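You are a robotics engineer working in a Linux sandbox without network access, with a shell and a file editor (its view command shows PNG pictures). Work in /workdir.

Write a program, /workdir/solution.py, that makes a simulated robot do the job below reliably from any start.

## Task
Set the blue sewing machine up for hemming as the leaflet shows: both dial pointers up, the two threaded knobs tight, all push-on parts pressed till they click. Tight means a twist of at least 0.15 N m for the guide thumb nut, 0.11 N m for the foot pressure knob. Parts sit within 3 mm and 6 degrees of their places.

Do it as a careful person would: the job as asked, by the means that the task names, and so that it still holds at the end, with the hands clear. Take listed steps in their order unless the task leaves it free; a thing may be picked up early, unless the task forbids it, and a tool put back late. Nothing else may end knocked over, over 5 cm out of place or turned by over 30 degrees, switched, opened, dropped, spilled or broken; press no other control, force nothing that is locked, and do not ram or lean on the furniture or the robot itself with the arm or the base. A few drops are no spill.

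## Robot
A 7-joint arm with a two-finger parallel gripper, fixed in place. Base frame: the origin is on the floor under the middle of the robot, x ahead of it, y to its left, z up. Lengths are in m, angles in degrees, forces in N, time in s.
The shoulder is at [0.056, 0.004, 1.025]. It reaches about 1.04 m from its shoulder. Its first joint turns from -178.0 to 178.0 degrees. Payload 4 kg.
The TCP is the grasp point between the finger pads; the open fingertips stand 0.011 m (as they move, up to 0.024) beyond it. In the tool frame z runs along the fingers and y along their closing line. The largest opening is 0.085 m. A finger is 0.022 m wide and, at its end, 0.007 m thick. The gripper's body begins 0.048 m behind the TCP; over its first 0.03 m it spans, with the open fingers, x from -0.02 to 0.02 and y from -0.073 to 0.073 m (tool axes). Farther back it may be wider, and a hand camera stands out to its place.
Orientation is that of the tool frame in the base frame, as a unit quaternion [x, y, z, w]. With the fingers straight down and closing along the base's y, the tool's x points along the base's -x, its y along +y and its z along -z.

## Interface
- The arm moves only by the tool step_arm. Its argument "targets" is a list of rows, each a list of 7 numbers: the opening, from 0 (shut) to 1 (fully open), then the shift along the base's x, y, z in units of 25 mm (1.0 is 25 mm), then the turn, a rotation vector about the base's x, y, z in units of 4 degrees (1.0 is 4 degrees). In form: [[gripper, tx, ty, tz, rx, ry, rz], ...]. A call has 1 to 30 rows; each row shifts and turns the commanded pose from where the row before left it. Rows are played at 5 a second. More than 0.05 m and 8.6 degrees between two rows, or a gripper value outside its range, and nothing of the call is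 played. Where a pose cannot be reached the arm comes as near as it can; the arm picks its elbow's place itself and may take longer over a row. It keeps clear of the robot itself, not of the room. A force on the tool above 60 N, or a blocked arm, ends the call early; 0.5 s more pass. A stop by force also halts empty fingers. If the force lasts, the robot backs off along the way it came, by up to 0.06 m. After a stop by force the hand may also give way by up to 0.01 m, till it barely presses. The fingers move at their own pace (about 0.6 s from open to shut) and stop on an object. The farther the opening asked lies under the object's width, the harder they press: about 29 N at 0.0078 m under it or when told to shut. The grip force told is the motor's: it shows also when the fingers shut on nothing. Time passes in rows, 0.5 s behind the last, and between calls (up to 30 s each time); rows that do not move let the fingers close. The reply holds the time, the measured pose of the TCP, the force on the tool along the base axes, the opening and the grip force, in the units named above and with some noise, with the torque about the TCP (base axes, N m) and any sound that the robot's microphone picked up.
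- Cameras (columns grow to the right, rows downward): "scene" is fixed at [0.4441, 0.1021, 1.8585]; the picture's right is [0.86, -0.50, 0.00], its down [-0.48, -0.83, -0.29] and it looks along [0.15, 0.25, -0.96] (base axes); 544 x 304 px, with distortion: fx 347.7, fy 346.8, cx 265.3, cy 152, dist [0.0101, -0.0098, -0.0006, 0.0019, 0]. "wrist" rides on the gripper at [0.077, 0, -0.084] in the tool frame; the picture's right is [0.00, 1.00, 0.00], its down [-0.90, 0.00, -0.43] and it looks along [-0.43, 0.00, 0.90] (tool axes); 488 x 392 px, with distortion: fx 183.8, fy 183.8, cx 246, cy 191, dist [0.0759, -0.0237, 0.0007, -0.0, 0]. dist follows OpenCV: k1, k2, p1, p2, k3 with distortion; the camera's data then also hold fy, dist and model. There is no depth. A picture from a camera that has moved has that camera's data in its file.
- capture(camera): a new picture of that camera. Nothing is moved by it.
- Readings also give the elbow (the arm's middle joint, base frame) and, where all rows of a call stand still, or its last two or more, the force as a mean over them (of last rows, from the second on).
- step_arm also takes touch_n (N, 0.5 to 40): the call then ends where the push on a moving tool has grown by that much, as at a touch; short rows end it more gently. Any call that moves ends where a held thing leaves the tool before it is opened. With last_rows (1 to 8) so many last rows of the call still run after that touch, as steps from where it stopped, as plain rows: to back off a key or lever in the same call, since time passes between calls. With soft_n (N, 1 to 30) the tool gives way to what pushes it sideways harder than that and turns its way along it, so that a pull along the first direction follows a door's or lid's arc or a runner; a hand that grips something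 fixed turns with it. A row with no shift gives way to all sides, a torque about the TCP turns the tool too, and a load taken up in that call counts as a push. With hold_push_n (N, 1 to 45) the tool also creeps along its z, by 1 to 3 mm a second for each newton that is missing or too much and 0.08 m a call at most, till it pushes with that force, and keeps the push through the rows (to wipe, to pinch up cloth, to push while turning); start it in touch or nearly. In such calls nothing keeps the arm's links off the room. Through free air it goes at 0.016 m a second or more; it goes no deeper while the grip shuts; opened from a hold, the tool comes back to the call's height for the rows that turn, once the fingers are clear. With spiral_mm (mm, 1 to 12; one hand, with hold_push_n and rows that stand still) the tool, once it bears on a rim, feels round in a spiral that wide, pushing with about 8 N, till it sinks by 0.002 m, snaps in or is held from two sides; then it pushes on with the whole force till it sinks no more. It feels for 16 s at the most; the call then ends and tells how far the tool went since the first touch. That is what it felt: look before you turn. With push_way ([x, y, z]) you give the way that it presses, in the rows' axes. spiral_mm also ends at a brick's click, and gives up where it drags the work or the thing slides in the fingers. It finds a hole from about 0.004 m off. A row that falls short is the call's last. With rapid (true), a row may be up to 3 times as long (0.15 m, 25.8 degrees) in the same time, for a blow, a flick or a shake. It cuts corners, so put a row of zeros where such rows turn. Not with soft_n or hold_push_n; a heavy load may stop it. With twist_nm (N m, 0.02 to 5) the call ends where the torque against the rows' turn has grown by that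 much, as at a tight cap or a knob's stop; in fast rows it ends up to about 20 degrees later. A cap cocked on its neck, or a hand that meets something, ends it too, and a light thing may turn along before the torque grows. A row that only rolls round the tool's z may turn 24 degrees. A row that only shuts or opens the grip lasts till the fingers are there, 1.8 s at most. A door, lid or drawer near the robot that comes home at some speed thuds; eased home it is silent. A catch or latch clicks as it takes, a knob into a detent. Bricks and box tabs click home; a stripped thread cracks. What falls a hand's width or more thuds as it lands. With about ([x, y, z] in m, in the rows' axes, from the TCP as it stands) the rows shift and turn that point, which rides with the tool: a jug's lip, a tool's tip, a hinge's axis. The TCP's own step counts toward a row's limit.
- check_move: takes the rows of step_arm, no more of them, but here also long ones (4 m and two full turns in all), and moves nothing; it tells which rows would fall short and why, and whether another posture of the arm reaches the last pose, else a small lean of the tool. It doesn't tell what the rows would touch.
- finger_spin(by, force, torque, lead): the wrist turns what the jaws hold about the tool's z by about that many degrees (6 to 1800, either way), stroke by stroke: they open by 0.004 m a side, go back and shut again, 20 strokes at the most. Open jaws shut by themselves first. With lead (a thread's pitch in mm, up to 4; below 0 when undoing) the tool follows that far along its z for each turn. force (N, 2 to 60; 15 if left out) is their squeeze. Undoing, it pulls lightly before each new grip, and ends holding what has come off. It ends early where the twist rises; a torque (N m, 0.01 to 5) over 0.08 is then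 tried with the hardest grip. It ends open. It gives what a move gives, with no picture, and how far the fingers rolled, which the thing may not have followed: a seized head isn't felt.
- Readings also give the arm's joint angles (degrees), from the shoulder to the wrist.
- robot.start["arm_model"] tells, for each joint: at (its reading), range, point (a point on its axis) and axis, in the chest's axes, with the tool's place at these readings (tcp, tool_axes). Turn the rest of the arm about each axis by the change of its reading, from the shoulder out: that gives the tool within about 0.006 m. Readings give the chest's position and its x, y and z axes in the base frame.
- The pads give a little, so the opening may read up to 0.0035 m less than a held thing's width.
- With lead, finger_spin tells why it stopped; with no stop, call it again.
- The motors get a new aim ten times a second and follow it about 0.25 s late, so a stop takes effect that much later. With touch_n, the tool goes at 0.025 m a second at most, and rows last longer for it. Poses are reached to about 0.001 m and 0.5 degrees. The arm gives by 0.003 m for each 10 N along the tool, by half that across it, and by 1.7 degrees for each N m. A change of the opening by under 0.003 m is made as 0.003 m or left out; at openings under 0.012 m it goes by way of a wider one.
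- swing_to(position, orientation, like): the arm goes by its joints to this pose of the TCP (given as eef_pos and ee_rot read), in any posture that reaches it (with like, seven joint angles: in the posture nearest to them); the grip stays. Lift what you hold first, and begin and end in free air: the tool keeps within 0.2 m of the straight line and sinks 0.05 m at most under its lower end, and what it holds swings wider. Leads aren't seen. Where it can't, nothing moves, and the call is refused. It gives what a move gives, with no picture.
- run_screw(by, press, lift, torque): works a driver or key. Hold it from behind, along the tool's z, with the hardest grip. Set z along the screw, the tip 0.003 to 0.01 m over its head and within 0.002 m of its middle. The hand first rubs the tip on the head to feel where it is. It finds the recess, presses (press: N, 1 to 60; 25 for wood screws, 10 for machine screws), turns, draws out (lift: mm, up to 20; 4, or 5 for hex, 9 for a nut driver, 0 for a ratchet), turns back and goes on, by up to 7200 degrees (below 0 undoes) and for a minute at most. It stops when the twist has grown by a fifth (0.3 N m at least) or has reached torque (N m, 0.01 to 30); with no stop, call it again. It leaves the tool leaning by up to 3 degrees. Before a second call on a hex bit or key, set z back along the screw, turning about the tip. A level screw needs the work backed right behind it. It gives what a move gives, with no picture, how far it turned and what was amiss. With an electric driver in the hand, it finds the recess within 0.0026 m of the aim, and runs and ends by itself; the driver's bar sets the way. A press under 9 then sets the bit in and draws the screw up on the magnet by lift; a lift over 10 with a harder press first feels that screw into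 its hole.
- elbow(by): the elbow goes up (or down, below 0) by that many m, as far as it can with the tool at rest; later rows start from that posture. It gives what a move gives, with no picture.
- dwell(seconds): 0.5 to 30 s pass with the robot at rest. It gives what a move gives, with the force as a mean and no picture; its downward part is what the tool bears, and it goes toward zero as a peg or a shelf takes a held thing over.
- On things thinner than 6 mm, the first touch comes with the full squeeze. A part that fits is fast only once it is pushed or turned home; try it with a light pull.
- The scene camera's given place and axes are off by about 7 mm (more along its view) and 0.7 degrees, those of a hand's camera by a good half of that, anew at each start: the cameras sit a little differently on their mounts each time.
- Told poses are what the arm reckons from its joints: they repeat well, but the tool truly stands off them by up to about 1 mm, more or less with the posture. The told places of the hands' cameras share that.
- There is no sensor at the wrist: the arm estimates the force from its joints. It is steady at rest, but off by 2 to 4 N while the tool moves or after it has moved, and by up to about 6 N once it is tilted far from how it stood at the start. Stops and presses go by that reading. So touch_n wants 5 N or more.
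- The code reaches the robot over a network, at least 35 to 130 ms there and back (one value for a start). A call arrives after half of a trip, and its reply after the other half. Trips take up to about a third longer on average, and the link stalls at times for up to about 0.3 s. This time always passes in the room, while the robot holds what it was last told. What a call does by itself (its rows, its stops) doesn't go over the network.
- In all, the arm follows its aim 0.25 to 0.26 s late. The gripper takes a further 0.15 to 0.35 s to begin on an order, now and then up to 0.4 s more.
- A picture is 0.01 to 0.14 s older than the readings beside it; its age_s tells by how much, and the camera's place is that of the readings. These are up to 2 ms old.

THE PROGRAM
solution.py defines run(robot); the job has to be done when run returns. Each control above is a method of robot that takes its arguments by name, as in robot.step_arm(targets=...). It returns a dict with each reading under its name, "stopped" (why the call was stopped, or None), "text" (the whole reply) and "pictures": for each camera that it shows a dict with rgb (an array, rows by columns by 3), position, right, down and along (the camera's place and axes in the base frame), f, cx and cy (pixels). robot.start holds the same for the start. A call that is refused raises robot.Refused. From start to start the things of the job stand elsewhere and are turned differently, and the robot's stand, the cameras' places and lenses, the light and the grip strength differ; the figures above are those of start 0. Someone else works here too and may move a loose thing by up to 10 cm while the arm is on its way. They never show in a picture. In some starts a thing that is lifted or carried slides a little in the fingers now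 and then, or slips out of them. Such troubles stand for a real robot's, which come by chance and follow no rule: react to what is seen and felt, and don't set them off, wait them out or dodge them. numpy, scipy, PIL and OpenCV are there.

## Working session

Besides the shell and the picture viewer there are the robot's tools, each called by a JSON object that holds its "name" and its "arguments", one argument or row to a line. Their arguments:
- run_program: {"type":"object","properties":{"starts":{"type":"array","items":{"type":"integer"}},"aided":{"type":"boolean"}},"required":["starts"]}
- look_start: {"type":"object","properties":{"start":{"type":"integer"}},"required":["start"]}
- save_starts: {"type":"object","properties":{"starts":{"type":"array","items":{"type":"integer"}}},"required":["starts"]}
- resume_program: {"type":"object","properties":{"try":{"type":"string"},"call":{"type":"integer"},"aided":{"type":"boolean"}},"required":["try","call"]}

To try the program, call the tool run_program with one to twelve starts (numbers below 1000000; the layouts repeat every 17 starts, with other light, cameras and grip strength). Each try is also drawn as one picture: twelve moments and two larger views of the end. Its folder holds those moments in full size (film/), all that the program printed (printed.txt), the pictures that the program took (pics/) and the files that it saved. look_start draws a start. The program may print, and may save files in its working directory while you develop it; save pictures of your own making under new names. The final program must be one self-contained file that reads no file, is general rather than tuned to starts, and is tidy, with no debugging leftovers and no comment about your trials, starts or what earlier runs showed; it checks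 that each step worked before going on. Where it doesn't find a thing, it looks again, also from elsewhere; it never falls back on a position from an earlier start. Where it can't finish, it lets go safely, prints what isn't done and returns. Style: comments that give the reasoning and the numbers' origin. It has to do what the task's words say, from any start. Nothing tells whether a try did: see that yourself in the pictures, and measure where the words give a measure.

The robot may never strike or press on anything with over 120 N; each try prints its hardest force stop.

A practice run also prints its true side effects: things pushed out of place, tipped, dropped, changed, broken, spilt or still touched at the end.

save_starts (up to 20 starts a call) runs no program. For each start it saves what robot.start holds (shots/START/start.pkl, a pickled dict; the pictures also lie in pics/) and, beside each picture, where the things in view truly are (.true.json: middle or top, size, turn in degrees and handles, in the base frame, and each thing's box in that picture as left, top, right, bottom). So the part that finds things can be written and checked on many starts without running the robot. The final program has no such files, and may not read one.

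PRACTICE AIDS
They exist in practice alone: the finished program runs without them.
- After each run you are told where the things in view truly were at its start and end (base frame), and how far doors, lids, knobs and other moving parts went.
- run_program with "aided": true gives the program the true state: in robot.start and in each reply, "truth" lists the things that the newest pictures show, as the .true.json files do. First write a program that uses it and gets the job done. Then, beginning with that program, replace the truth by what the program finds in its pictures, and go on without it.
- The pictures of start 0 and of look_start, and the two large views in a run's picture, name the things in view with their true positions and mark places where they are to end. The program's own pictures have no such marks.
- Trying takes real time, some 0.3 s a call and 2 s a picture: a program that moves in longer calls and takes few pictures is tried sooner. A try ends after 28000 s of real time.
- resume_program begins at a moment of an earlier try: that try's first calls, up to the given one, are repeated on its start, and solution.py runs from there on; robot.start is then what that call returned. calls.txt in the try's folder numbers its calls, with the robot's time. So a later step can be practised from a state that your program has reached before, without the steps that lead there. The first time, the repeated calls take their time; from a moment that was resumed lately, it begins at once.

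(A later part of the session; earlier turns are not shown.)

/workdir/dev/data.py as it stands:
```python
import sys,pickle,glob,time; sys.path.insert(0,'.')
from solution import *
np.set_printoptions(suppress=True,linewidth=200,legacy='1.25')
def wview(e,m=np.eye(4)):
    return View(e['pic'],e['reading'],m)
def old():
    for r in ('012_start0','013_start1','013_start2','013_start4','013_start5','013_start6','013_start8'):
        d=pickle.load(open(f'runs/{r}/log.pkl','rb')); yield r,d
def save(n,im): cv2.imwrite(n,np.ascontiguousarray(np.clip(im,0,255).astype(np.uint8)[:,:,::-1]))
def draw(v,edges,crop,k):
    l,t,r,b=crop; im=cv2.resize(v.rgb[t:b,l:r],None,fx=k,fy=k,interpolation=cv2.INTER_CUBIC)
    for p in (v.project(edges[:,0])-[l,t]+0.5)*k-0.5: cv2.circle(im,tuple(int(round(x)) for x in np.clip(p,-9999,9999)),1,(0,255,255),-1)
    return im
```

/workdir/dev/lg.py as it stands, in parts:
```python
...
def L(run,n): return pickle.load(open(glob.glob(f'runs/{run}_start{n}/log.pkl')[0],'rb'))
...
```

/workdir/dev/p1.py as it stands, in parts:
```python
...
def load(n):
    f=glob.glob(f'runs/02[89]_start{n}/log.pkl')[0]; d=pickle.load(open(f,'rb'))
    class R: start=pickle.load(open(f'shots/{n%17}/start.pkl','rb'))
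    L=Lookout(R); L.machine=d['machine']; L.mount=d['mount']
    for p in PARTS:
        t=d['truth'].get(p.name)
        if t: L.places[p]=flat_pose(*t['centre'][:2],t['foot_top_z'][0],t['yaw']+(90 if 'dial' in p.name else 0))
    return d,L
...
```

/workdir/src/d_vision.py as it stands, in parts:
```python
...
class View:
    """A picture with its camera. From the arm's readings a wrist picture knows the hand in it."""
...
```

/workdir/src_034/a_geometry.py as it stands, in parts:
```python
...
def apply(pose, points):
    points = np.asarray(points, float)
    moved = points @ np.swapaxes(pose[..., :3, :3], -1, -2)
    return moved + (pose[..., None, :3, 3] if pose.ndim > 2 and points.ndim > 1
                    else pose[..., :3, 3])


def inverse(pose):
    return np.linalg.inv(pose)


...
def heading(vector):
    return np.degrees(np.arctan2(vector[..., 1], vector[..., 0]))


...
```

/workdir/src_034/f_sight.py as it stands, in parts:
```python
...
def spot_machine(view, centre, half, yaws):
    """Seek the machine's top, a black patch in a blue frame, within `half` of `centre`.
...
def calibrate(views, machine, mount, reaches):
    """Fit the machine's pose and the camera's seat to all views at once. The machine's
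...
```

```bash
cd /workdir; cat src/i_handler.py
```

```text
# ---------------------------------------------------------- handling the parts

# Fingertip corners in two of the top cover's holes can draw it over the table.
IN_HOLES = Hold(0.061, 0.009, (-90, 90), -0.01, 0, on_corner=True)
STEEP_LEANS = tuple(range(-60, 46, 15))  # two of them can add up to a quarter turn
# Places round the machine, in its frame, by which a part can be carried low over the table.
LOW_ROAD = ((-0.29, 0.0), (-0.27, -0.17), (-0.12, -0.19), (0.04, -0.19), (0.21, -0.17), (0.24, 0.0))


class Handler(Lookout):
    """Picks parts up, and moves them to where they can be gripped as their seats need it."""

    def __init__(self, robot):
        super().__init__(robot)
        self.held = None  # the part in the fingers
        self.carry = None  # how it is held, and where it can go
        self.origin = None  # its pose before it was taken
        self.way_out = np.zeros(3)  # the shift that takes the hand out of a narrow place
        self.setbacks = 0  # in the present step
        self.chance = np.random.default_rng(0)

    def call(self, control, **arguments):
        """Any reply may show that the held part is gone."""
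        stopped = super().call(control, **arguments)
        if self.held and ("left the tool" in self.reading["text"] or not self.holding()):
            part, foot = self.held, (self.tool @ inverse(self.carry.grasp))[:3, 3]
            self.held, self.load = None, []
            x, y, z = apply(inverse(self.machine @ part.seat), foot)
            if np.hypot(x, y) < 0.006 and z < part.entry + (0.003 if part.feel else -0.003):
                self.take_as_fitted(part)  # it was on its pin; in doubt, a touch will tell
            else:
                self.lose(part, foot)
            self.grip(self.carry.width + RELEASE_PLAY)
            raise Trouble("it slipped out of the fingers")
        return stopped

    def holding(self):
        """The pads give a little, so the gap may read up to 3.5 mm under the part's width."""
        return -min(0.004, 0.7 * self.carry.width) < self.gap - self.carry.width < 0.003

    def toll(self, q):
        """A small part is carried low, level and well inside the table's edge."""
        if not self.held:
            return super().toll(q)
        poses = inverse(self.machine) @ self.arm.forward(q)[0] @ inverse(self.carry.grasp)
        return (poses[:, 2, 3] / 0.1 + np.minimum(angle_between(poses[:, :3, 2], Z) / 20, 2)
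                + np.clip(-0.22 - poses[:, 1, 3], 0, 0.1) / 0.005)

    def junctions(self, ends):
        postures = super().junctions(ends)
        if self.held:
            spots = apply(self.machine, np.c_[LOW_ROAD, np.full(len(LOW_ROAD), 0.12)])
            for q, tool in zip(ends, self.arm.forward(ends)[0]):
                swing = heading(spots - self.arm.shoulder) - heading(tool[:3, 3] - self.arm.shoulder)
                tools = turn(Z, swing) @ tool
                tools[:, :3, 3] = spots
                found = self.arm.refine(q + np.outer(swing, np.eye(7)[0]), tools, 12)
                postures += list(found[(found[:, 3] > 16) & (np.abs(found[:, 0]) < 125)])
        return postures

    def varied(self, options):
        """The cheapest options first; after setbacks, dearer ones get their turn as well."""
        return sorted(options, key=lambda option: option.cost + self.setbacks * self.chance.random())

    def go_before(self, options):
        """Travel to the beginning of the first of these approaches that the arm can get to."""
        for approach in options[:5]:
            if not self.held:
                self.grip(min(approach.gap, self.opening))
            if self.travel(self.solids(), shift(approach.way) @ approach.tool, approach.posture):
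                if not self.held:
                    self.grip(approach.gap)
                return approach
        raise Trouble("there is no free way for the arm")

    def come_in(self, target, way, touch=8, early=0.012, beyond=0.0):
        """Go to a tool pose against `way`, the last of it by touch. Gives how much is left."""
        axis, self.way_out = unit(way), way
        self.reach(shift(early * axis) @ target, touch_n=16)
        self.straight(shift(-beyond * axis) @ target, 0.004, touch_n=touch)
        return (self.tool[:3, 3] - target[:3, 3]) @ axis

    def back_out(self):
        way, self.way_out = self.way_out, np.zeros(3)
        if way.any():
            self.straight(shift(way) @ self.tool)

    def bear(self, axis, force, rows=5, **options):
        """Press against an axis with this force."""
        return self.rest(rows, hold_push_n=force, push_way=(-axis).tolist(), **options)

    def confirm(self, part):
        """Look at a part from over it. If it still lies as planned, gives the small change
        from its planned to its exact pose."""
        planned, pose = self.places[part], self.spot_again(part, self.snap())
        if pose is None:
            self.doubt(part)
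            raise Trouble("it was not where it had been seen")
        self.places[part] = pose
        if np.abs(apply(pose, cloud(part.shape)) - apply(planned, cloud(part.shape))).max() > 0.005:
            raise Trouble("it has shifted")
        return pose @ inverse(planned)

    def pick(self, part, options):
        """Take a part by the best of these carries that the arm can get to."""
        options = self.varied(options)
        approach = self.go_before([carry.pick for carry in options])
        carry = next(carry for carry in options if carry.pick is approach)
        tool = self.confirm(part) @ approach.tool
        if self.come_in(tool, approach.way) > 0.003:
            self.doubt(part)
            raise Trouble("the fingers met something above it")
        self.grip(0.0)
        # The pads centre the part between them; along them it stays where the hand came to rest.
        off = shift((inverse(tool) @ self.tool)[:3, 3] * [1, 0, 1])
        self.carry = replace(carry, grasp=carry.grasp @ off,
                             places=[replace(place, tool=place.tool @ off) for place in carry.places])
        if not self.holding():
            self.doubt(part)
            raise Trouble("the fingers did not get hold of it")
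        self.held, self.origin = part, self.places.pop(part)
        self.load = part.at(inverse(self.carry.grasp))
        self.back_out()

    def let_go(self, pose):
        """Open the fingers on the held part, which stays at this pose, and draw back."""
        self.places[self.held] = pose
        self.held, self.load = None, []
        self.grip(self.carry.width + RELEASE_PLAY)
        self.back_out()

    def put_down(self, places):
        part, approach = self.held, self.go_before(places)
        pose = approach.tool @ inverse(self.carry.grasp)
        left = self.come_in(approach.tool, approach.way, 6, 0.025, 0.001)
        if left > 0.005 and part in PEGGED:
            self.bear(Z, 8, 10, spiral_mm=4)  # its peg has missed the hole in the rack
        self.let_go(pose)
        frame = stance_of(part, pose)[1]
        # If it has slid in the fingers, or was not let go at rest, it has to be looked for.
        if (left > 0.005 or angle_between(frame[:3, 2], Z) > 1
                or frame[2, 3] > self.machine[2, 3] + part.rests + 0.003):
            self.lose(part, frame[:3, 3])

    def put_back(self):
        """Put the held part where it came from or, after setbacks, on a free spot."""
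        back = replace(self.carry.pick, cost=0.0, tool=self.origin @ self.carry.grasp)
        self.put_down(self.varied([back] + self.landings(self.held, self.carry.grasp, self.carry.width)[:4]))

    def move(self, part, options):
        self.pick(part, options)
        self.put_down(self.carry.places)

    def free_spots(self, part):
        """Places on the table for a part, the most open and the best within reach first."""
        spots = level_grid(self.machine, (-0.42, 0.27), (-0.235, 0.1), 0.025).reshape(-1, 3)
        room = (distance_to(self.solids(but=part)[1:], spots + 0.005 * Z)
                - max(stance.radius for stance in STANCES[part]))
        stretch = np.linalg.norm((spots - self.arm.shoulder)[:, :2], axis=1)
        order = np.argsort(((stretch - 0.52) / 0.15) ** 2 - np.minimum(room, 0.07) / 0.02)
        chosen = []
        for spot in spots[order][room[order] > 0.02]:
            if all(np.linalg.norm(spot - other) > 0.06 for other in chosen):
                chosen.append(spot)
        return chosen[:10]

    def seatings(self, part, choice):
        """The approaches by which a part can be brought to its seat."""
        end = self.machine @ part.seat @ shift(part.drop * Z)
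        return approaches(self, self.solids(but=part), end, part.entry + STANDOFF - part.drop,
                          RELEASE_PLAY, choice)

    def landings(self, part, grasp, width, sideways=False):
        """The approaches that let a part down on a free spot, so nearly upright that it falls
        on its foot. From upside down that takes two turns, with a rest `sideways` between them."""
        body, choice = cloud(part.shape), []
        tipping = np.degrees(np.arctan2(body[body[:, 2] < 1e-4, 0].max(), body[:, 2].mean()))
        for lean in STEEP_LEANS:
            tool = pointing_down(0.0, lean)
            pose = tool @ inverse(grasp)
            tilt, points = angle_between(pose[:3, 2], Z), apply(pose, body)
            if tilt < 0.85 * tipping or (sideways and abs(tilt - part.falls[0]) < 4):
                lowest = min(points[:, 2].min(), apply(tool, cloud(fingers(width)))[:, 2].min() - 0.002)
                tool = shift(-np.r_[points[:, :2].mean(0), lowest]) @ tool
                choice.append(replace(spun(tool, width), cost=(lean / 56) ** 2 + tilt / 20))
        for spot in self.free_spots(part) if choice else ():
            places = listed(approaches(self, self.solids(but=part), shift(spot), 0.04, RELEASE_PLAY, choice))
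            if places:
                return places
        return []

    def onward(self, part, pose, seatings):
        """The carries that take a part on from this pose: to its seat or, if it has fallen over,
        back onto its foot. The pegged parts do not stand, and are fitted as they lie."""
        solids, (stance, frame) = self.solids(but=part), stance_of(part, pose)
        if stance is part:
            return carries(part, approaches(self, solids, pose, HOVER, PICK_PLAY, seatings), seatings)
        picks = approaches(self, solids, frame, HOVER, PICK_PLAY, styles(stance.holds, STEEP_LEANS))
        found = []
        for style, sides in picks.items():
            for side in sorted(sides, key=lambda side: sides[side].cost)[:2]:
                grasp = inverse(stance.inner) @ style.grasps[side]
                if part in PEGGED:
                    places = listed(self.seatings(part, [spun(grasp, style.width)]))
                else:
                    places = self.landings(part, grasp, style.width, stance is not STANCES[part][1])
                found += [Carry(style.width, grasp, sides[side], places)] * bool(places)
        return by_cost(found)

    def any_picks(self, part):
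        """Ways to take a part just to move it: the usual ones first, then a much finer choice."""
        solids, (stance, frame) = self.solids(but=part), stance_of(part, self.places[part])
        picks = approaches(self, solids, frame, HOVER, PICK_PLAY, styles(stance.holds, LEANS))
        fine = [replace(hold, sides=tuple(range(-180, 180, 6)), play=0.007)
                for hold in stance.holds[-1:] if hold.sides == ALL_ROUND]
        for roll in (0.0, 12.0, -12.0):
            if not picks:
                picks = approaches(self, solids, frame, 0.03, PICK_PLAY - 0.002,
                                   styles(fine, range(-66, 43, 6)), roll)
        return cheapest(picks, 6)

    def moves_aside(self, part, seatings=None):
        """The carries to a free spot; with `seatings`, to one from which the part can be taken on."""
        stance, picks, best = stance_of(part, self.places[part])[0], self.any_picks(part), (np.inf, [])
        for tried, spot in enumerate(self.free_spots(part) if picks else ()):
            for yaw in range(0, stance.look.turns or 1, 30):
                frame = flat_pose(*spot, yaw)
                found = carries(stance, picks, approaches(self, self.solids(but=part), frame, 0.04,
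                                                          RELEASE_PLAY, picks))
                then = [0.0]
                if found and seatings:
                    then = [carry.cost for carry in self.onward(part, frame @ stance.inner, seatings)]
                if found and then and found[0].places[0].cost + then[0] < best[0]:
                    best = found[0].places[0].cost + then[0], found
            if best[0] < 6 + tried:
                break
        return best[1]

    def cover_drags(self, seatings):
        """Ways to draw the top cover to where it can be gripped, the shortest first."""
        solids, pose = self.solids(but=COVER), self.places[COVER]
        choice = [Style(IN_HOLES.width, IN_HOLES.sides, IN_HOLES.grasps(lean, 0.002 * np.sign(lean)))
                  for lean in (-24, 24, -18, -35, 35)]
        starts = approaches(self, solids, pose, 0.04, 0.0, choice)
        for length in (0.015, 0.025, 0.035, 0.05, 0.07):
            for angle in (90, -90, 60, -60, 120, -120):
                way = length * (pose @ turn(Z, float(angle)))[:3, 0]
                swept = np.array([apply(shift(share * way) @ pose, cloud(COVER.shape)) for share in (0.5, 1)])
                if distance_to(solids[1:], swept).min() > 0.006:
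                    ends = approaches(self, solids, shift(way) @ pose, 0.04, 0.0, starts)
                    # The fingers have to lean the way they pull, or they would ride up out of the holes.
                    found = [carry for carry in carries(COVER, starts, ends) if carry.pick.tool[:3, 2] @ way < 0]
                    end = shift(way - 0.003 * unit(way)) @ pose
                    if found and any(carry.cost < 5 for carry in self.onward(COVER, end, seatings)):
                        yield found[0].pick, way

    def drag_cover(self, approach, way):
        self.go_before([approach])
        tool = self.confirm(COVER) @ approach.tool
        if self.come_in(tool, approach.way, 5) > 0.002:
            raise Trouble("the fingers missed its holes")
        self.straight(shift(way) @ self.tool, 0.005, touch_n=15)
        self.places[COVER] = shift((self.tool - tool)[:3, 3] * [1, 1, 0]) @ self.places[COVER]
        self.back_out()

    def make_way(self, part, seatings):
        """Get a part into a place where it can be taken: move it, or else its neighbour."""
        if stance_of(part, self.places[part])[0] not in PEGGED:
            found = self.moves_aside(part, cheapest(seatings, 4))
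            if found:
                return self.move(part, found)
        for drag in self.cover_drags(seatings) if part is COVER else ():
            return self.drag_cover(*drag)
        points = apply(self.places[part], cloud(part.shape))
        gaps = {other: distance_to(other.at(pose), points).min() for other, pose in self.places.items()
                if other not in (part, RACK, *PEGGED, *self.fitted)}
        for other in sorted((other for other in gaps if gaps[other] < 0.08), key=gaps.get):
            found = self.moves_aside(other)
            if found:
                return self.move(other, found)
        self.doubt(part)
        raise Trouble("the hand cannot get at it")

    def fetch(self, part):
        """Take a part so that it can be fitted. False if it first had to be moved or turned."""
        seatings = self.seatings(part, styles(part.holds[:1], part.leans))
        if not seatings:
            raise Trouble("the hand cannot get to its seat")
        found = self.onward(part, self.places[part], seatings)
        if not found:
            self.make_way(part, seatings)
        elif part in PEGGED or stance_of(part, self.places[part])[0] is part:
            self.pick(part, found)
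        else:
            self.move(part, found)
        return self.held is part
```

```bash
cd /workdir; cat src/j_job.py; cat dev/tail.py dev/xdrop.py
```

```text
# ------------------------------------------------------------------ the job

PITCH = 0.001  # of both threads, which are six turns long
STROKE_STEP = 7.5  # degrees a row
OVER_TOP = 0.002  # touches are planned to end this high, as the well's parts lie under its rim
SEATED = 0.0025  # inside the 3 mm that are allowed; a touch is good to about 1 mm


class Job(Handler):
    """Fits the parts one after the other."""

    @property
    def clicked(self):
        return "snap" in self.heard

    def wiggle(self, axis, angle, force):
        """Turn the held part about its axis while leaning on it, which frees it where it binds."""
        middle = (self.tool @ inverse(self.carry.grasp))[:3, 3]
        self.play(np.tile(np.r_[0, 0, 0, axis * angle / 3], (3, 1)), hold_push_n=force,
                  push_way=(-axis).tolist(), about=(middle - self.tool[:3, 3]).tolist())

    def turn_in_hand(self):
        """How far the held dial has turned as its knurls settled between the pads."""
        dial, view = self.held, self.snap()
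        pose = view.tool @ inverse(self.carry.grasp)
        found, share = align([view], dial.outline, pose, freedom(0.002, 0.002, 0, 0, 0, 0.06),
                             dial.at(pose), (4, 2.5, 1.5, 1.5))
        return heading((inverse(pose) @ found)[:3, 0]) if share > 0.3 else 0.0

    def insert(self, part):
        """Slide the held part onto its pin or into its socket, and let go of it."""
        approach, grasp = self.go_before(self.varied(self.carry.places)), self.carry.grasp
        target, axis, entry = approach.tool @ inverse(grasp), unit(approach.way), part.entry - part.drop
        end = target @ turn(Z, -self.turn_in_hand() if part in DIALS else 0.0) @ grasp

        def left():
            return (self.tool[:3, 3] - end[:3, 3]) @ axis

        for width in (4, 7):
            if self.come_in(end, approach.way, 7, entry + 0.006, 0.004) > max(entry - 0.003, 0.002):
                self.bear(axis, 25 if part.clicks else 8, 10, spiral_mm=width)
            if self.clicked or left() < max(entry - 0.002, 0.002):
                break
        else:
            raise Trouble("it does not go in")
        if part.clicks:
            # Push fits need up to 24 N, and the force reading is up to 4 N off.
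            for force in (12, 20, 27, 32):
                if not self.clicked:
                    self.bear(axis, force)
        else:
            # It may catch again on a shoulder farther down, or bind on one of two pins.
            for angle in (1.0, 2.0, 3.0) if part.keyed else (0.0,):
                if left() > 0.002:
                    self.bear(axis, 8, 10, spiral_mm=3)
                for share in (1, -2, 1) if angle else ():
                    if left() > 0.002:
                        self.wiggle(axis, share * angle, 7)
            if left() > 0.006:
                raise Trouble("it sticks on its way down")
        if abs(self.force @ axis) > 5:
            self.bear(axis, 1, 4)  # a bent arm would spring forward as the fingers open
        self.fitted.append(part)
        self.let_go(target @ shift(-part.drop * Z))

    def touches(self, part):
        """The approaches that set the shut fingertips on a part that is on the machine."""
        x, z = part.feel
        along, aside = (x, 0.0) if part.keyed else (0.0, x)  # a round part can be felt all round
        tips = Hold(0.0, z + OVER_TOP, part.holds[0].sides, along, on_corner=True)
        choice = [Style(0.0, tips.sides, tips.grasps(lean, aside * np.sign(lean)), (lean / 40) ** 2)
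                  for lean in LEANS if lean or not aside]
        options = listed(approaches(self, self.solids(but=part), self.places[part], 0.03, 0.0, choice))
        return self.varied(replace(option, cost=option.cost + self.miss(option.tool) / 0.02) for option in options)

    def feel(self, part, touch):
        """Set the fingertips on a part. Gives how much higher it stands than it should."""
        height = self.come_in(touch.tool, touch.way, 7, 0.018, OVER_TOP + 0.005) + OVER_TOP
        if not -0.0035 < height < part.entry + 0.002:
            self.lose(part, self.places[part][:3, 3])
            raise Trouble("the fingertips do not feel it in its place")
        return height

    def take_off_again(self, part, height, reason):
        """Count a part that will not go home as a loose one, which lies this far over its seat."""
        self.fitted.remove(part)
        self.places[part] = self.places[part] @ shift(height * Z)
        raise Trouble(reason)

    def press_home(self, part):
        """Feel that a part is down; if it is not, press it till it clicks or rub it till it drops."""
        touch = self.go_before(self.touches(part))
        axis, height = unit(touch.way), self.feel(part, touch)
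        for force in (14, 24, 32):
            if part.clicks and not self.clicked:
                self.bear(axis, force)
            elif not part.clicks and height > SEATED:
                self.bear(axis, force / 2, 10, spiral_mm=4)
                height = self.feel(part, touch)
        self.back_out()
        if not (self.clicked if part.clicks else height <= SEATED):
            self.take_off_again(part, height, "it does not go home")

    def stroke_plan(self, part):
        """The longest turn that the hand can give a knob: the tool's poses along it, clockwise and
        with the knob right down, and the approach to the first of them."""
        seat, solids = self.machine @ part.seat, self.solids(but=part)
        # A leaning pad touches the most of a low knob with its corner just past the axis.
        hold = Hold(part.holds[0].width, part.height / 2 - 0.0037,
                    tuple(np.arange(180, -180, -STROKE_STEP)), on_corner=True)
        choice = [Style(hold.width, hold.sides, hold.grasps(lean, 0.001 * np.sign(lean)), (lean / 56) ** 2)
                  for lean in (0, -12, 12, -24, 24, 30, -36)]
        options = approaches(self, solids, seat, 0.03, PICK_PLAY, choice)
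        for rows in range(12, 3, -1):
            runs = [[sides.get((first + k) % len(hold.sides)) for k in range(rows + 1)]
                    for sides in options.values() for first in sides]
            runs = [run for run in runs if all(run)]
            if runs:
                strokes = np.array([[approach.tool for approach in run] for run in runs])
                postures, costs = self.rate(solids, strokes[:, ::2])
                costs += [max(approach.cost for approach in run) for run in runs]
                best = (costs + self.setbacks * self.chance.random(len(costs))).argmin()
                if costs[best] < 8 or (np.isfinite(costs[best]) and rows <= 6):
                    return strokes[best], replace(runs[best][0], posture=postures[best])
        raise Trouble("the hand has no room to turn it")

    def wind(self, stroke, approach, height, turns):
        """Turn a knob that stands `height` over its seat, stroke by stroke, following it down."""
        sweep, floor = STROKE_STEP * (len(stroke) - 1) / 360, min(height, 0.0)
        axis = np.zeros(3)  # where the knob is felt to be, against where it is thought to be

        def pull(planned):
            """A hand that grips the knob is drawn to its middle along the closing line."""
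            closing = unit(planned[:3, 1] * [1, 1, 0])
            return closing * np.clip(closing @ (self.tool[:3, 3] - planned[:3, 3] - axis), -0.002, 0.002)

        self.go_before([approach])
        self.come_in(shift(height * Z) @ stroke[0], approach.way)
        for _ in range(int(np.ceil(turns / sweep))):
            begin = self.tool
            self.grip(0.0)
            axis += pull(stroke[0])
            heights = np.maximum(height - np.linspace(0, PITCH * sweep, len(stroke)), floor)
            stopped = self.follow((shift(axis + heights[:, None] * Z) @ stroke)[1:], begin)
            if stopped and "left the tool" not in stopped:  # pads that slip may be taken for a loss
                raise Trouble("the hand was stopped as it turned")
            reached = np.argmin([angle_between(pose[:3, 1], self.tool[:3, 1]) for pose in stroke])
            axis += pull(stroke[reached])
            height = heights[reached]
            self.grip(approach.gap)
            self.follow(shift(axis + height * Z) @ stroke[np.r_[reached:0:-1, 0, 0]])
        self.back_out()

    def screw(self, part):
        """Run a knob down its thread and tighten it. The arm's torque reading is too rough to stop
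        by, so the pads serve as a clutch: they slip on the knob at 0.17 N m or more. It is tight
        once it is down and the fingertips feel that a whole turn of the hand took it no lower."""
        stroke, approach = self.stroke_plan(part)
        touch = self.go_before(self.touches(part))
        height, idle = self.feel(part, touch), 0
        self.back_out()
        if height > part.drop + 0.003:
            self.take_off_again(part, height, "it is not on its thread")
        for _ in range(8):
            self.wind(stroke, approach, height, max(height / PITCH, 1))
            self.go_before([touch])
            before, height = height, self.feel(part, touch)
            self.back_out()
            idle = idle + 1 if before - height < 0.35 * PITCH else 0
            if idle and height < idle * SEATED / 2:
                return
            if idle == 2:
                break
        raise Trouble("it does not run down its thread")

    def fit(self, part):
        """Bring a part to its seat from wherever it is by now, and check that it is home."""
        for _ in range(8):
            if part not in self.places:
                self.search(part)
            if part not in self.fitted and self.fetch(part):
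                self.insert(part)
            if part in self.fitted:
                break
        else:
            raise Trouble("the hand cannot get at it")
        if part.twist:
            self.screw(part)
        elif part.feel and not (part.clicks and self.clicked):
            self.press_home(part)

    def get_clear(self):
        """After a setback: leave the narrow place, and put back what is still in the fingers."""
        if not self.held and self.opening == 0 and self.gap > 0.002:
            self.grip(self.gap + RELEASE_PLAY)
        self.back_out()
        part = self.held
        if part:
            self.put_back()
            if self.setbacks > 1 and part in self.places:
                self.doubt(part)  # it may be upside down

    def withdraw(self):
        posture = high_posture(np.clip(self.joints[0], -100, 100), self.joints[6])
        if not self.travel(self.solids(), self.arm.forward(posture[None])[0][0], posture):
            self.straight(shift(0.03 * Z) @ self.tool, touch_n=8)
            raise Trouble("there is no free way for the arm")

    def see_through(self, name, step, *arguments):
        """Do a step, with more tries after setbacks. False if it could not be done."""
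        self.heard = ""
        for self.setbacks in range(8):
            try:
                self.get_clear()
                step(*arguments)
                return True
            except (Trouble, self.robot.Refused) as trouble:
                print(f"{name}: {trouble}")
        return False

    def run(self):
        left = list(PARTS)
        if self.see_through("looking round", self.survey):
            while left and self.see_through(left[0].name, self.fit, left[0]):
                left.pop(0)
            self.see_through("taking the hand away", self.withdraw)
        print("Not done: " + ", ".join(part.name for part in left) if left else "The machine is set up.")


def run(robot):
    Job(robot).run()

import pickle,re,traceback
np.set_printoptions(suppress=True,linewidth=200,legacy="1.25")
SKIP=True
class Tap:
    def __init__(s,robot,dev): s.r=robot; s.last=None; s.start=robot.start; s.Refused=robot.Refused; s.dev=dev
    def __getattr__(s,c):
        def f(**a):
            d=s.dev
            try: R=getattr(s.r,c)(**a)
            except s.Refused as e: d.note('REFUSED',c,str(e)[:60]); raise
            if c=='capture': s.last=R; return R
            t=[l for l in R['text'].split('\n') if not re.match(r'(time_s|eef_pos|ee_rot|wrist_force|torque|finger_gap|finger_force|joint angles|elbow|joints allow a turn about the tool.s z of|chest \w+|mean force):',l)]
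            T=shift(R['eef_pos']); T[:3,:3]=Rotation.from_quat(R['ee_rot']).as_matrix()
            d.calls.append(dict(c=c,opt={k:v for k,v in a.items() if k not in('targets','like','position','orientation')},rows=a.get('targets'),pos=a.get('position'),like=a.get('like'),n=len(a.get('targets',[])),t=R['time_s'],tool=T,F=R['wrist_force'],T=R['torque'],gap=R['finger_gap'],ff=R['finger_force'],text=' '.join(t),stack='/'.join(d.stack),part=d.part and d.part.name,q=np.array(R['joint angles'])))
            return R
        return f
class Dev(Job):
    def __init__(s,robot):
        super().__init__(Tap(robot,s)); s.log=[]; s.calls=[]; s.stack=['s']; s.part=None; s.lines=[]; s.sights=[]
    def note(s,*a): s.lines.append(f"{s.reading['time_s']:.0f} "+' '.join(map(str,a)))
    def snap(s):
        v=super().snap(); r=s.robot.last
        s.log.append(dict(tag='/'.join(s.stack),part=s.part and s.part.name,pic=r['pictures']['wrist'],reading={k:v for k,v in s.reading.items() if k!='pictures'},truth=r.get('truth'),places={p.name:T for p,T in s.places.items()},held=s.held and s.held.name,grasp=s.held and s.carry.grasp,fitted=[p.name for p in s.fitted]))
        v.index=len(s.log)-1
        return v
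    def truth(s,p):
        for e in s.log[::-1][:20]:
            if 'search' not in e['tag']: return None
            t=next((t for t in e['truth'] or [] if t['name']==p.name),None)
            if t: return t
    def fit(s,p):
        s.part=p
        try: super().fit(p)
        except Trouble as t:
            s.note('TROUBLE',p.name,t)
            if SKIP and 'not found' in str(t): print('SKIP',p.name); return
            raise
        s.stack.append('check'); s.snap(); s.stack.pop()
    def see_through(s,name,*a):
        r=super().see_through(name,*a)
        if not r: print('FAILED',name)
        return r or SKIP
    def feel(s,p,t):
        h=super().feel(p,t); s.note('HEIGHT',p.name,round(h*1e3,1)); return h
    def turn_in_hand(s):
        a=super().turn_in_hand(); s.note('TURN',s.held.name,round(a,1)); return a
    def look_again(s,p,e):
        r=super().look_again(p,e)
        if r: s.log[-1]['earlier']=e.index
        return r
    def sight(s,p,views,where,within):
        b=super().sight(p,views,where,within); s.sights.append(dict(part=p.name,views=[v.index for v in views],where=where,within=within,P=b.pose@b.part.inner,score=b.score,t=s.reading['time_s'],truth=s.truth(p))); P=inverse(s.machine)@b.pose@b.part.inner
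        s.note('SIGHT',p.name,len(views),(P[:3,3]*1e3).round(),f"t{angle_between(P[:3,2],Z):.0f} s{b.score:.2f}"); return b
def wrap_(name):
    f=getattr(Dev,name)
    def g(s,*a,**k):
        s.stack.append(name)
        try: return f(s,*a,**k)
        finally: s.stack.pop()
    setattr(Dev,name,g)
for n_ in ('pick','insert','press_home','feel','screw','wind','search','put_down','drag_cover','make_way','travel','get_clear'): wrap_(n_)
DEV=Dev
def run(robot):
    d=DEV(robot)
    try: d.run()
    except Exception as e: print(d.part and d.part.name,traceback.format_exc()[-500:])
    finally: pickle.dump(dict(log=d.log,calls=d.calls,lines=d.lines,sights=d.sights,first={p.name:T for p,T in d.first_places.items()},machine=d.machine,mount=d.mount,table=d.table,start={k:v for k,v in robot.start.items() if k!='pictures'}),open('log.pkl','wb'))

class XDrop(Dev):
    """practice only: lets chosen parts go somewhere on their first carry; no screwing"""
    def __init__(s,r):
        super().__init__(r); s.todo=None; s.fuse=None
    def screw(s,p): pass
    def insert(s,p):
        if s.todo is None:
            s.rng=np.random.default_rng(int(abs(s.machine[0,3])*1e6)); w=np.array([WEIGHT.get(q.name,1.) for q in PARTS])
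            s.todo=list(s.rng.choice(PARTS,NDROP,replace=False,p=w/w.sum()))
        if p in s.todo: s.todo.remove(p); s.fuse=s.rng.choice([0,1,1,2,2,3,4])
        try: super().insert(p)
        finally: s.fuse=None
    def call(s,control,**a):
        if s.fuse is not None and s.held and 'travel' in s.stack:
            s.fuse-=1
            if s.fuse<0:
                s.fuse=None; P=inverse(s.machine)@s.tool@inverse(s.carry.grasp); s.note('DROP',s.held.name,(P[:3,3]*1e3).round(),round(angle_between(P[:3,2],Z)))
                way=-s.tool[:3,3]+apply(s.machine,[-.05,-.15,0]); way=unit(way*[1,1,0])*0+s.rng.normal(size=3)*[.15,.15,0]+[0,0,.2]; spin=s.rng.normal(size=3)*.25
                return super().call('step_arm',targets=[[(s.carry.width+.006)/OPEN,*way,*spin]]*4)
        return super().call(control,**a)
NDROP=6; WEIGHT={'thread guide post':5,'bare steel bobbin':5,'hem guide':4,'bobbin cover':3,'spool cap':2,'top cover':.5,'spool felt':.5}
DEV=XDrop
```

```bash
cd /workdir; ls shots | tr '\n' ' '; ls dev | tr '\n' ' '; ls runs; ls runs/035* | head -30; cat dev/m1.py; cat dev/no.py
```

```text
0 1 10 11 12 13 14 15 16 2 3 4 5 6 7 8 9 ba.py base.py build.sh c1.py c2.py c3.py cal.pkl cases.pkl cases.py cl.py cm.py coarse.py col.py d1.py d2.py data.py di.py drops.py dry.py dry2.py e1.py e2.py ed.py edge.py ev.py f1.py f1r.py f2.py f3.py f3r.py found17.pkl found18.pkl found19.pkl found20.pkl found21.pkl found22.pkl found23.pkl found24.pkl found25.pkl found26.pkl found27.pkl found28.pkl found29.pkl found30.pkl found31.pkl found32.pkl found33.pkl h1.py h2.py h3.py h4.py i1.py k.py kin.py lg.py m1.py m2.py m3.py m4.py m5.py m6.py m7.py m8.py m9.py meas.py mount0.npy no.py p1.py p2.py p3.py p4.py pa.py poses.npy r1.py s1.py s2.py s3.py s4.py s5.py sc.py sheet.py survey0.py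 survey1.py sw.py sw2.py sw3.py t1.py t10.py t2.py t3.py t4.py t5.py t6.py t7.py t8.py t9.py t_search.py tail.py tb.py tw.py vis.py x0.py xdial.py xdrop.py z1.py 002_start1
003_start0
004_start0
005_start0
006_start0
007_start0
008_start0
009_start0
010_start0
011_start0
012_start0
013_start1
013_start2
013_start4
013_start5
013_start6
013_start8
014_start0
015_start0
016_start0
017_start0
018_start0
019_start0
020_start0
021_start0
022_start0
023_start0
024_start0
025_start0
026_start0
027_start0
028_start17
028_start18
028_start19
028_start20
028_start21
028_start22
028_start23
028_start24
028_start25
028_start26
028_start27
028_start28
029_start29
029_start30
029_start31
029_start32
029_start33
030_start5
031_start17
031_start22
031_start26
031_start27
031_start30
032_start18
032_start19
032_start20
032_start21
032_start23
032_start24
032_start25
032_start28
032_start29
032_start31
032_start32
032_start33
033_start17
033_start18
033_start20
033_start22
033_start23
033_start26
034_start34
034_start35
034_start36
034_start37
034_start38
034_start39
034_start40
034_start41
034_start42
034_start43
034_start44
034_start45
035_start46
035_start47
035_start48
035_start49
035_start50
035_start52
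035_start53
035_start54
035_start55
035_start57
035_start58
035_start61
runs/035_start46:
calls.txt
film
film.png
log.pkl
pics
printed.txt
solution.py

runs/035_start47:
calls.txt
film
film.png
log.pkl
pics
printed.txt
solution.py

runs/035_start48:
calls.txt
film
film.png
log.pkl
pics
printed.txt
solution.py

runs/035_start49:
calls.txt
film
from lg import *
T=[]
for n in sys.argv[2:]:
    d=L(sys.argv[1],n); P=sorted(glob.glob(f'runs/{sys.argv[1]}_start{n}/pics/*.png')); print(n,len(P),len(d['log']),[l for l in d['lines']][:3])
    S=[p for p in P if 'scene' in p]; import json
    for p in S[:3]:
        j=json.load(open(p[:-4]+'.json')); j['rgb']=cv2.imread(p)[:,:,::-1]
        if n==sys.argv[2] and p==S[0]: print({k:v for k,v in j.items() if k!='rgb'})
        T.append(cv2.resize(j['rgb'],(400,224)))
save('v/a.png',np.vstack([np.hstack(T[k:k+3]) for k in range(0,len(T),3)]))
# no.py run [starts] : notes of each try, short
from lg import *
for f in sorted(glob.glob(f'runs/{sys.argv[1]}_start*/log.pkl')):
    n=f.split('start')[1][:-8]
    if len(sys.argv)>2 and n not in sys.argv[2:]: continue
    d=pickle.load(open(f,'rb')); out=[]; last=None
    for l in d['lines']:
        w=l.split()
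        if w[1] in('HEIGHT','TURN'):
            k=' '.join(w[2:-1]); out.append((f"| {k.split()[-1] if k!='wound bobbin' else 'bob'} " if k!=last else '')+w[-1]); last=k
        elif w[1]!='REFUSED': out.append('\n   '+l[:90]); last=None
    print(n,f"g{np.median([c['ff'] for c in d['calls'] if c['ff']>15]):.0f}",' '.join(out))
```

{"name": "save_starts", "arguments": {
  "starts": [46,48,53,200,201,202,203,204,205,206,207,208,209,210,211,212,213,214,215,216]
}}

```text
shots/46: start.pkl, pics/000_scene.true.json, pics/000_wrist.true.json
shots/48: start.pkl, pics/000_scene.true.json, pics/000_wrist.true.json
shots/53: start.pkl, pics/000_scene.true.json, pics/000_wrist.true.json
shots/200: start.pkl, pics/000_scene.true.json, pics/000_wrist.true.json
shots/201: start.pkl, pics/000_scene.true.json, pics/000_wrist.true.json
shots/202: start.pkl, pics/000_scene.true.json, pics/000_wrist.true.json
shots/203: start.pkl, pics/000_scene.true.json, pics/000_wrist.true.json
shots/204: start.pkl, pics/000_scene.true.json, pics/000_wrist.true.json
shots/205: start.pkl, pics/000_scene.true.json, pics/000_wrist.true.json
shots/206: start.pkl, pics/000_scene.true.json, pics/000_wrist.true.json
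shots/207: start.pkl, pics/000_scene.true.json, pics/000_wrist.true.json
shots/208: start.pkl, pics/000_scene.true.json, pics/000_wrist.true.json
shots/209: start.pkl, pics/000_scene.true.json, pics/000_wrist.true.json
shots/210: start.pkl, pics/000_scene.true.json, pics/000_wrist.true.json
shots/211: start.pkl, pics/000_scene.true.json, pics/000_wrist.true.json
shots/212: start.pkl, pics/000_scene.true.json, pics/000_wrist.true.json
shots/213: start.pkl, pics/000_scene.true.json, pics/000_wrist.true.json
shots/214: start.pkl, pics/000_scene.true.json, pics/000_wrist.true.json
shots/215: start.pkl, pics/000_scene.true.json, pics/000_wrist.true.json
shots/216: start.pkl, pics/000_scene.true.json, pics/000_wrist.true.json
```

```bash
cd /workdir; cat dev/lg.py | head -20; cat > dev/m10.py <<'E'
from lg import *
import json
S=[46,48,53]+list(range(200,217))
T=[]
for n in S:
    s=pickle.load(open(f'shots/{n}/start.pkl','rb')); p=s['pictures']['scene']
    tr={t['name']:t for t in json.load(open(f'shots/{n}/pics/000_scene.true.json'))} if isinstance(json.load(open(f'shots/{n}/pics/000_scene.true.json')),list) else json.load(open(f'shots/{n}/pics/000_scene.true.json'))
    t0=json.load(open(f'shots/{n%17}/pics/000_scene.true.json'))
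    print(n,n%17,p['rgb'].shape,round(p['f']),np.round(p['position'],2),np.round(p['along'],2),s['eef_pos'], s['pictures']['wrist']['rgb'].shape, round(s['pictures']['wrist']['f']))
    im=cv2.resize(p['rgb'],(400,224)); cv2.putText(im,str(n),(5,20),0,.7,(255,0,0),2); T.append(im)
print(str(tr)[:600]); print(str(t0)[:600])
save('v/a.png',np.vstack([np.hstack(T[k:k+4]) for k in range(0,len(T),4)]))
E
python3 dev/m10.py
```

```text
# lg.py run start part [stack-regex] : calls of one part, in the machine frame
from data import *
import re
byname={p.name:p for p in PARTS+(RACK,)}
def L(run,n): return pickle.load(open(glob.glob(f'runs/{run}_start{n}/log.pkl')[0],'rb'))
def tr(e,name):
    return next((t for t in e['truth'] or [] if t['name']==name),None)
def short(t):
    t=re.sub(r'; the commanded pose.*','',t); return t.replace('the force on the tool changed by as much as was asked','touch').replace('stopped in row','stop')[:110]
if __name__=='__main__':
    d=L(*sys.argv[1:3]); Mi=inverse(d['machine']); name=[k for k in byname if sys.argv[3] in k][0]; rx=sys.argv[4] if len(sys.argv)>4 else ''
    t0,t1=map(float,sys.argv[5:7]) if len(sys.argv)>5 else (0,1e9)
    ev=[(c['t'],0,c) for c in d['calls'] if c['part']==name]+[(e['reading']['time_s'],1,dict(e,i=i)) for i,e in enumerate(d['log']) if e['part']==name]
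    for t,k,c in sorted(ev,key=lambda x:x[:2]):
        if not re.search(rx,c['tag'] if k else c['stack']) or not t0<=t<=t1: continue
        if k:
            T=tr(c,name); print(f"   pic{c['i']}",T and ((apply(Mi,T['centre'])*1e3).round(1),round(wrap(T['yaw']-heading(d['machine'][:3,0]))),T['tilt']))
        elif c['c']!='dwell':
            o=' '.join(f'{k[:5]}={v}' for k,v in c['opt'].items() if k not in('push_way','about'))
            print(f"{t:.0f} {c['stack'].split('/')[-1][:6]} {c['c'][:2]}{c['n']} {o}",(apply(Mi,c['tool'][:3,3])*1e3).round(1),'F',(np.array(c['F'])@Mi[:3,:3].T).round(0).astype(int),f"Tz{c['T'][2]:.2f} g{c['gap']*1e3:.1f}",short(c['text']))
46 12 (304, 544, 3) 295 [0.31 0.41 1.89] [ 0.16 -0.2  -0.97] [0.4589, -0.0314, 1.1201] (392, 488, 3) 184
48 14 (304, 544, 3) 407 [ 0.18 -0.76  2.12] [ 0.17  0.36 -0.92] [0.0959, -0.3642, 1.1961] (392, 488, 3) 184
53 2 (304, 544, 3) 373 [-0.53 -0.45  1.18] [ 0.94  0.12 -0.31] [0.1363, -0.4284, 1.0884] (392, 488, 3) 184
200 13 (304, 544, 3) 308 [0.28 0.25 1.88] [ 0.25 -0.01 -0.97] [0.4287, -0.166, 1.129] (392, 488, 3) 184
201 14 (304, 544, 3) 415 [ 0.21 -0.45  2.21] [ 0.21  0.14 -0.97] [0.0745, -0.3685, 1.1481] (392, 488, 3) 184
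202 15 (304, 544, 3) 415 [ 0.24 -0.02  2.25] [ 0.16  0.13 -0.98] [0.3722, 0.0576, 1.1742] (392, 488, 3) 184
203 16 (304, 544, 3) 308 [0.17 0.23 1.85] [ 0.34  0.08 -0.94] [0.3701, 0.0674, 1.2048] (392, 488, 3) 184
204 0 (304, 544, 3) 415 [0.13 0.32 2.16] [ 0.31 -0.05 -0.95] [0.4499, -0.098, 1.1459] (392, 488, 3) 184
205 1 (304, 544, 3) 397 [0.51 0.12 2.18] [-0.15  0.29 -0.95] [0.1698, 0.3356, 1.1771] (392, 488, 3) 184
206 2 (304, 544, 3) 395 [ 0.27 -0.13  2.22] [ 0.09 -0.17 -0.98] [0.3119, -0.2109, 1.2035] (392, 488, 3) 184
207 3 (304, 544, 3) 306 [ 0.58 -0.05  1.85] [-0.06  0.35 -0.93] [0.3955, 0.234, 1.1737] (392, 488, 3) 184
208 4 (304, 544, 3) 329 [ 0.44 -0.56  1.85] [ 0.08  0.29 -0.95] [0.451, 0.088, 1.0886] (392, 488, 3) 184
209 5 (304, 544, 3) 370 [0.64 0.11 1.84] [-0.17 -0.31 -0.94] [0.3899, -0.2442, 1.1203] (392, 488, 3) 184
210 6 (304, 544, 3) 415 [0.24 0.11 2.22] [ 0.16  0.18 -0.97] [0.4123, 0.203, 1.0884] (392, 488, 3) 184
211 7 (304, 544, 3) 375 [0.26 0.34 1.94] [ 0.21  0.02 -0.98] [0.3557, 0.1227, 1.1882] (392, 488, 3) 184
212 8 (304, 544, 3) 347 [-0.45 -0.11  1.24] [ 0.83 -0.37 -0.42] [-0.0171, -0.3757, 1.173] (392, 488, 3) 184
213 9 (304, 544, 3) 332 [ 0.45 -0.08  1.84] [ 0.06  0.3  -0.95] [0.3446, 0.1508, 1.2015] (392, 488, 3) 184
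214 10 (304, 544, 3) 378 [0.28 0.15 2.19] [ 0.05  0.29 -0.96] [0.0325, 0.3749, 1.0883] (392, 488, 3) 184
215 11 (304, 544, 3) 324 [0.3  0.41 1.84] [ 0.21 -0.13 -0.97] [0.2483, 0.2822, 1.1336] (392, 488, 3) 184
216 12 (304, 544, 3) 390 [-0.17 -0.52  1.15] [ 0.72  0.64 -0.28] [0.3632, 0.0965, 1.1635] (392, 488, 3) 184
{'time_s': 0.0, 'things': [{'name': 'bobbin case', 'centre': [0.512, 0.524, 0.747], 'size': [0.032, 0.032, 0.014], 'yaw': -163.0, 'tilt': 0, 'foot_top_z': [0.74, 0.755], 'box': [158, 167, 169, 173]}, {'name': 'wound bobbin', 'centre': [0.386, 0.307, 0.746], 'size': [0.02, 0.02, 0.012], 'yaw': 92.0, 'tilt': 0, 'foot_top_z': [0.74, 0.752], 'box': [167, 195, 175, 203]}, {'name': 'hem guide', 'centre': [0.349, 0.405, 0.748], 'size': [0.078, 0.056, 0.016], 'yaw': 92.0, 'tilt': 0, 'foot_top_z': [0.74, 0.756], 'box': [131, 190, 156, 202]}, {'name': 'top cover', 'centre': [0.348, 0.115, 0.746], 'size'
{'time_s': 0.0, 'things': [{'name': 'bobbin case', 'centre': [0.512, 0.524, 0.747], 'size': [0.032, 0.032, 0.014], 'yaw': -163.0, 'tilt': 0, 'foot_top_z': [0.74, 0.755], 'box': [264, 114, 271, 121]}, {'name': 'wound bobbin', 'centre': [0.386, 0.307, 0.746], 'size': [0.02, 0.02, 0.012], 'yaw': 92.0, 'tilt': 0, 'foot_top_z': [0.74, 0.752], 'box': [238, 147, 244, 153]}, {'name': 'hem guide', 'centre': [0.349, 0.405, 0.748], 'size': [0.078, 0.056, 0.016], 'yaw': 92.0, 'tilt': 0, 'foot_top_z': [0.74, 0.756], 'box': [223, 131, 238, 143]}, {'name': 'top cover', 'centre': [0.348, 0.114, 0.746], 'size'
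```

View /workdir/v/a.png

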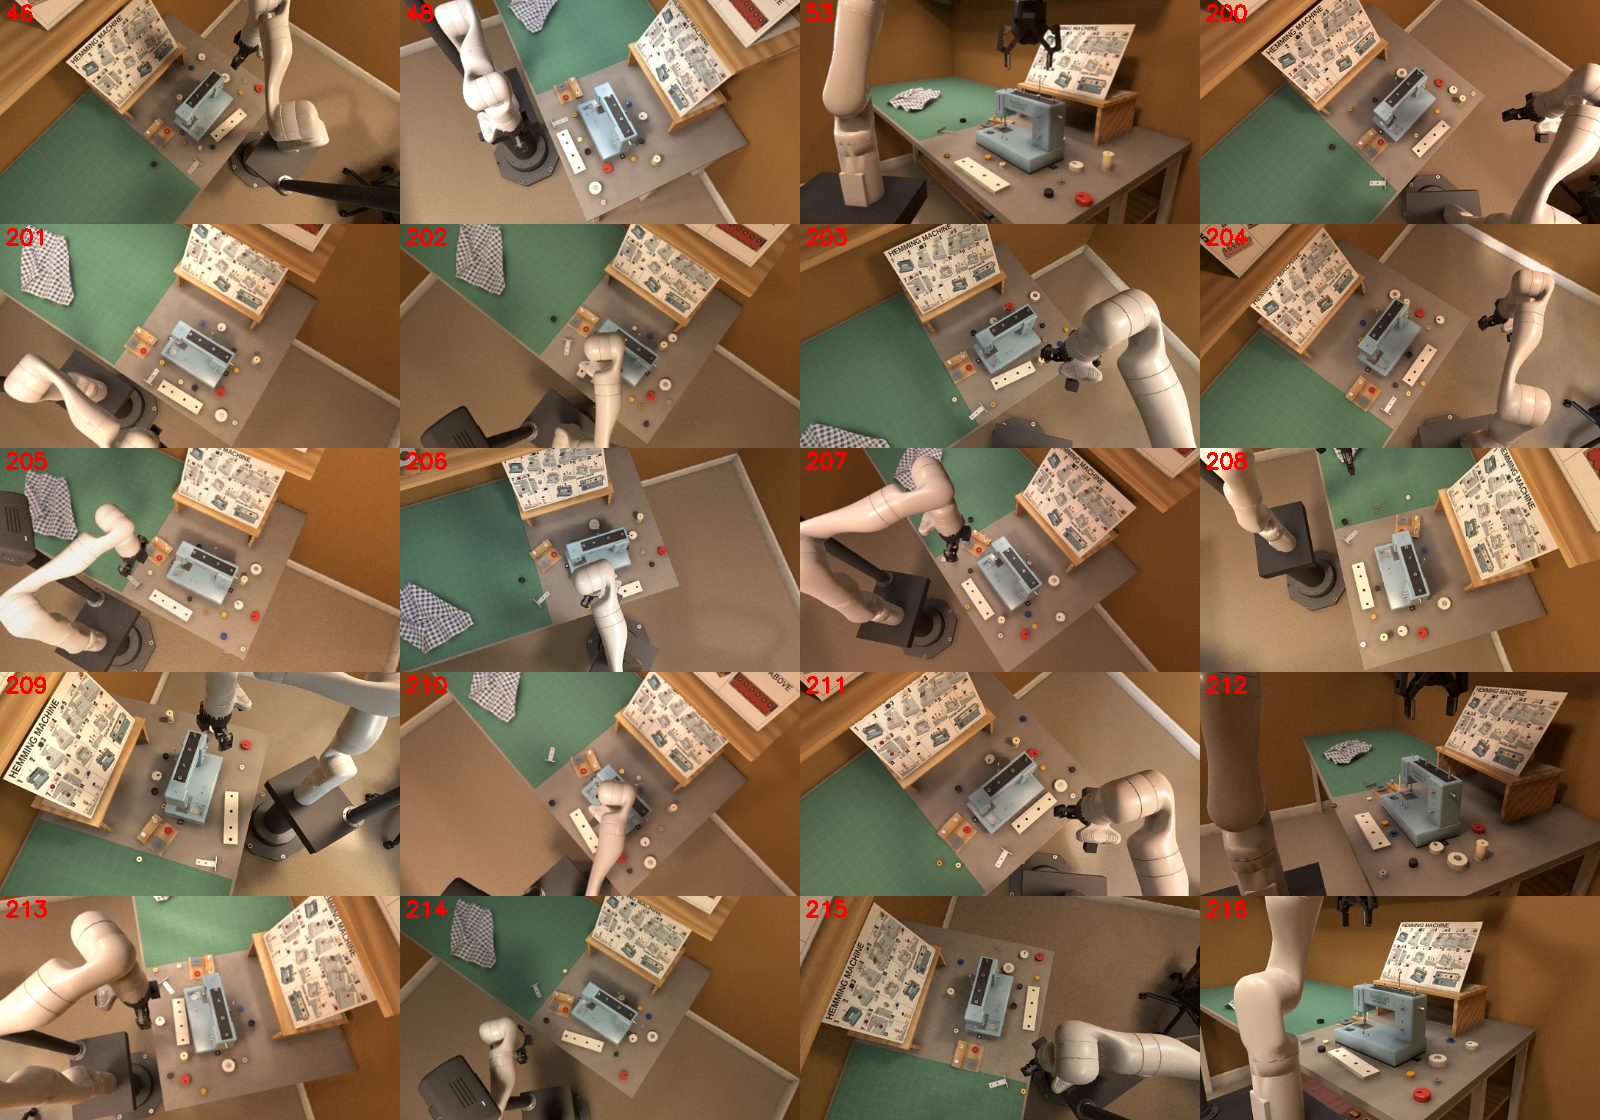

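```bash
cd /workdir; cat dev/data.py | head -30; cat > dev/m11.py <<'E'
from lg import *
T=[]
for n,ref in ((46,'032_start29'),(48,'032_start31')):
    d=L('035',n); M=pickle.load(open(f'runs/{ref}/log.pkl','rb'))['machine']
    print(n,'true',M[:2,3],heading(M[:3,0]),'last',d['machine'][:2,3],heading(d['machine'][:3,0]))
    s=pickle.load(open(f'shots/{n}/start.pkl','rb')); sc,P=spot_machine(View(s['pictures']['scene']),(0.3,0),0.7,range(0,360,4)); print('scene',sc,P[:2,3],heading(P[:3,0]))
    for e in d['log'][:3]:
        v=View(e['pic'],e['reading']); yaw=heading(M[:3,0])
        sc,P=spot_machine(v,M[:2,3],0.06,yaw+np.arange(-9,9.1,1.5)); 
        r=calibrate([v],P,np.eye(4),(12,8,4,2)) if P is not None else None
        print(' wrist',apply(inverse(M),v.eye).round(2),sc,r and r[2]); T.append(e['pic']['rgb'])
save('v/a.png',np.vstack([np.hstack(T[k:k+3]) for k in range(0,len(T),3)]))
E
python3 dev/m11.py
```

```text
import sys,pickle,glob,time; sys.path.insert(0,'.')
from solution import *
np.set_printoptions(suppress=True,linewidth=200,legacy='1.25')
def wview(e,m=np.eye(4)):
    return View(e['pic'],e['reading'],m)
def old():
    for r in ('012_start0','013_start1','013_start2','013_start4','013_start5','013_start6','013_start8'):
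        d=pickle.load(open(f'runs/{r}/log.pkl','rb')); yield r,d
def save(n,im): cv2.imwrite(n,np.ascontiguousarray(np.clip(im,0,255).astype(np.uint8)[:,:,::-1]))
def draw(v,edges,crop,k):
    l,t,r,b=crop; im=cv2.resize(v.rgb[t:b,l:r],None,fx=k,fy=k,interpolation=cv2.INTER_CUBIC)
    for p in (v.project(edges[:,0])-[l,t]+0.5)*k-0.5: cv2.circle(im,tuple(int(round(x)) for x in np.clip(p,-9999,9999)),1,(0,255,255),-1)
    return im
46 true [0.53509639 0.10844584] -89.9090904697615 last [0.51 0.11] -91.99999999999999
scene 0.8406941 [0.514 0.11 ] -91.99999999999999
 wrist [-0.04 -0.1   0.39] 0.08941599 0.05216524721134885
 wrist [-0.04 -0.1   0.39] 0.0899201 0.07742922961381889
 wrist [-0.04 -0.1   0.39] 0.09669251 0.055936092346102244
48 true [ 0.48521045 -0.34168544] -89.95910537381084 last [-0.15   0.598] 104.0
scene 0.38434687 [ 0.482 -0.35 ] -87.99999999999999
 wrist [-0.93 -0.55  0.39] 0.0 None
 wrist [-0.93 -0.55  0.39] 0.0 None
 wrist [-0.95 -0.58  0.25] 0.0 None
```

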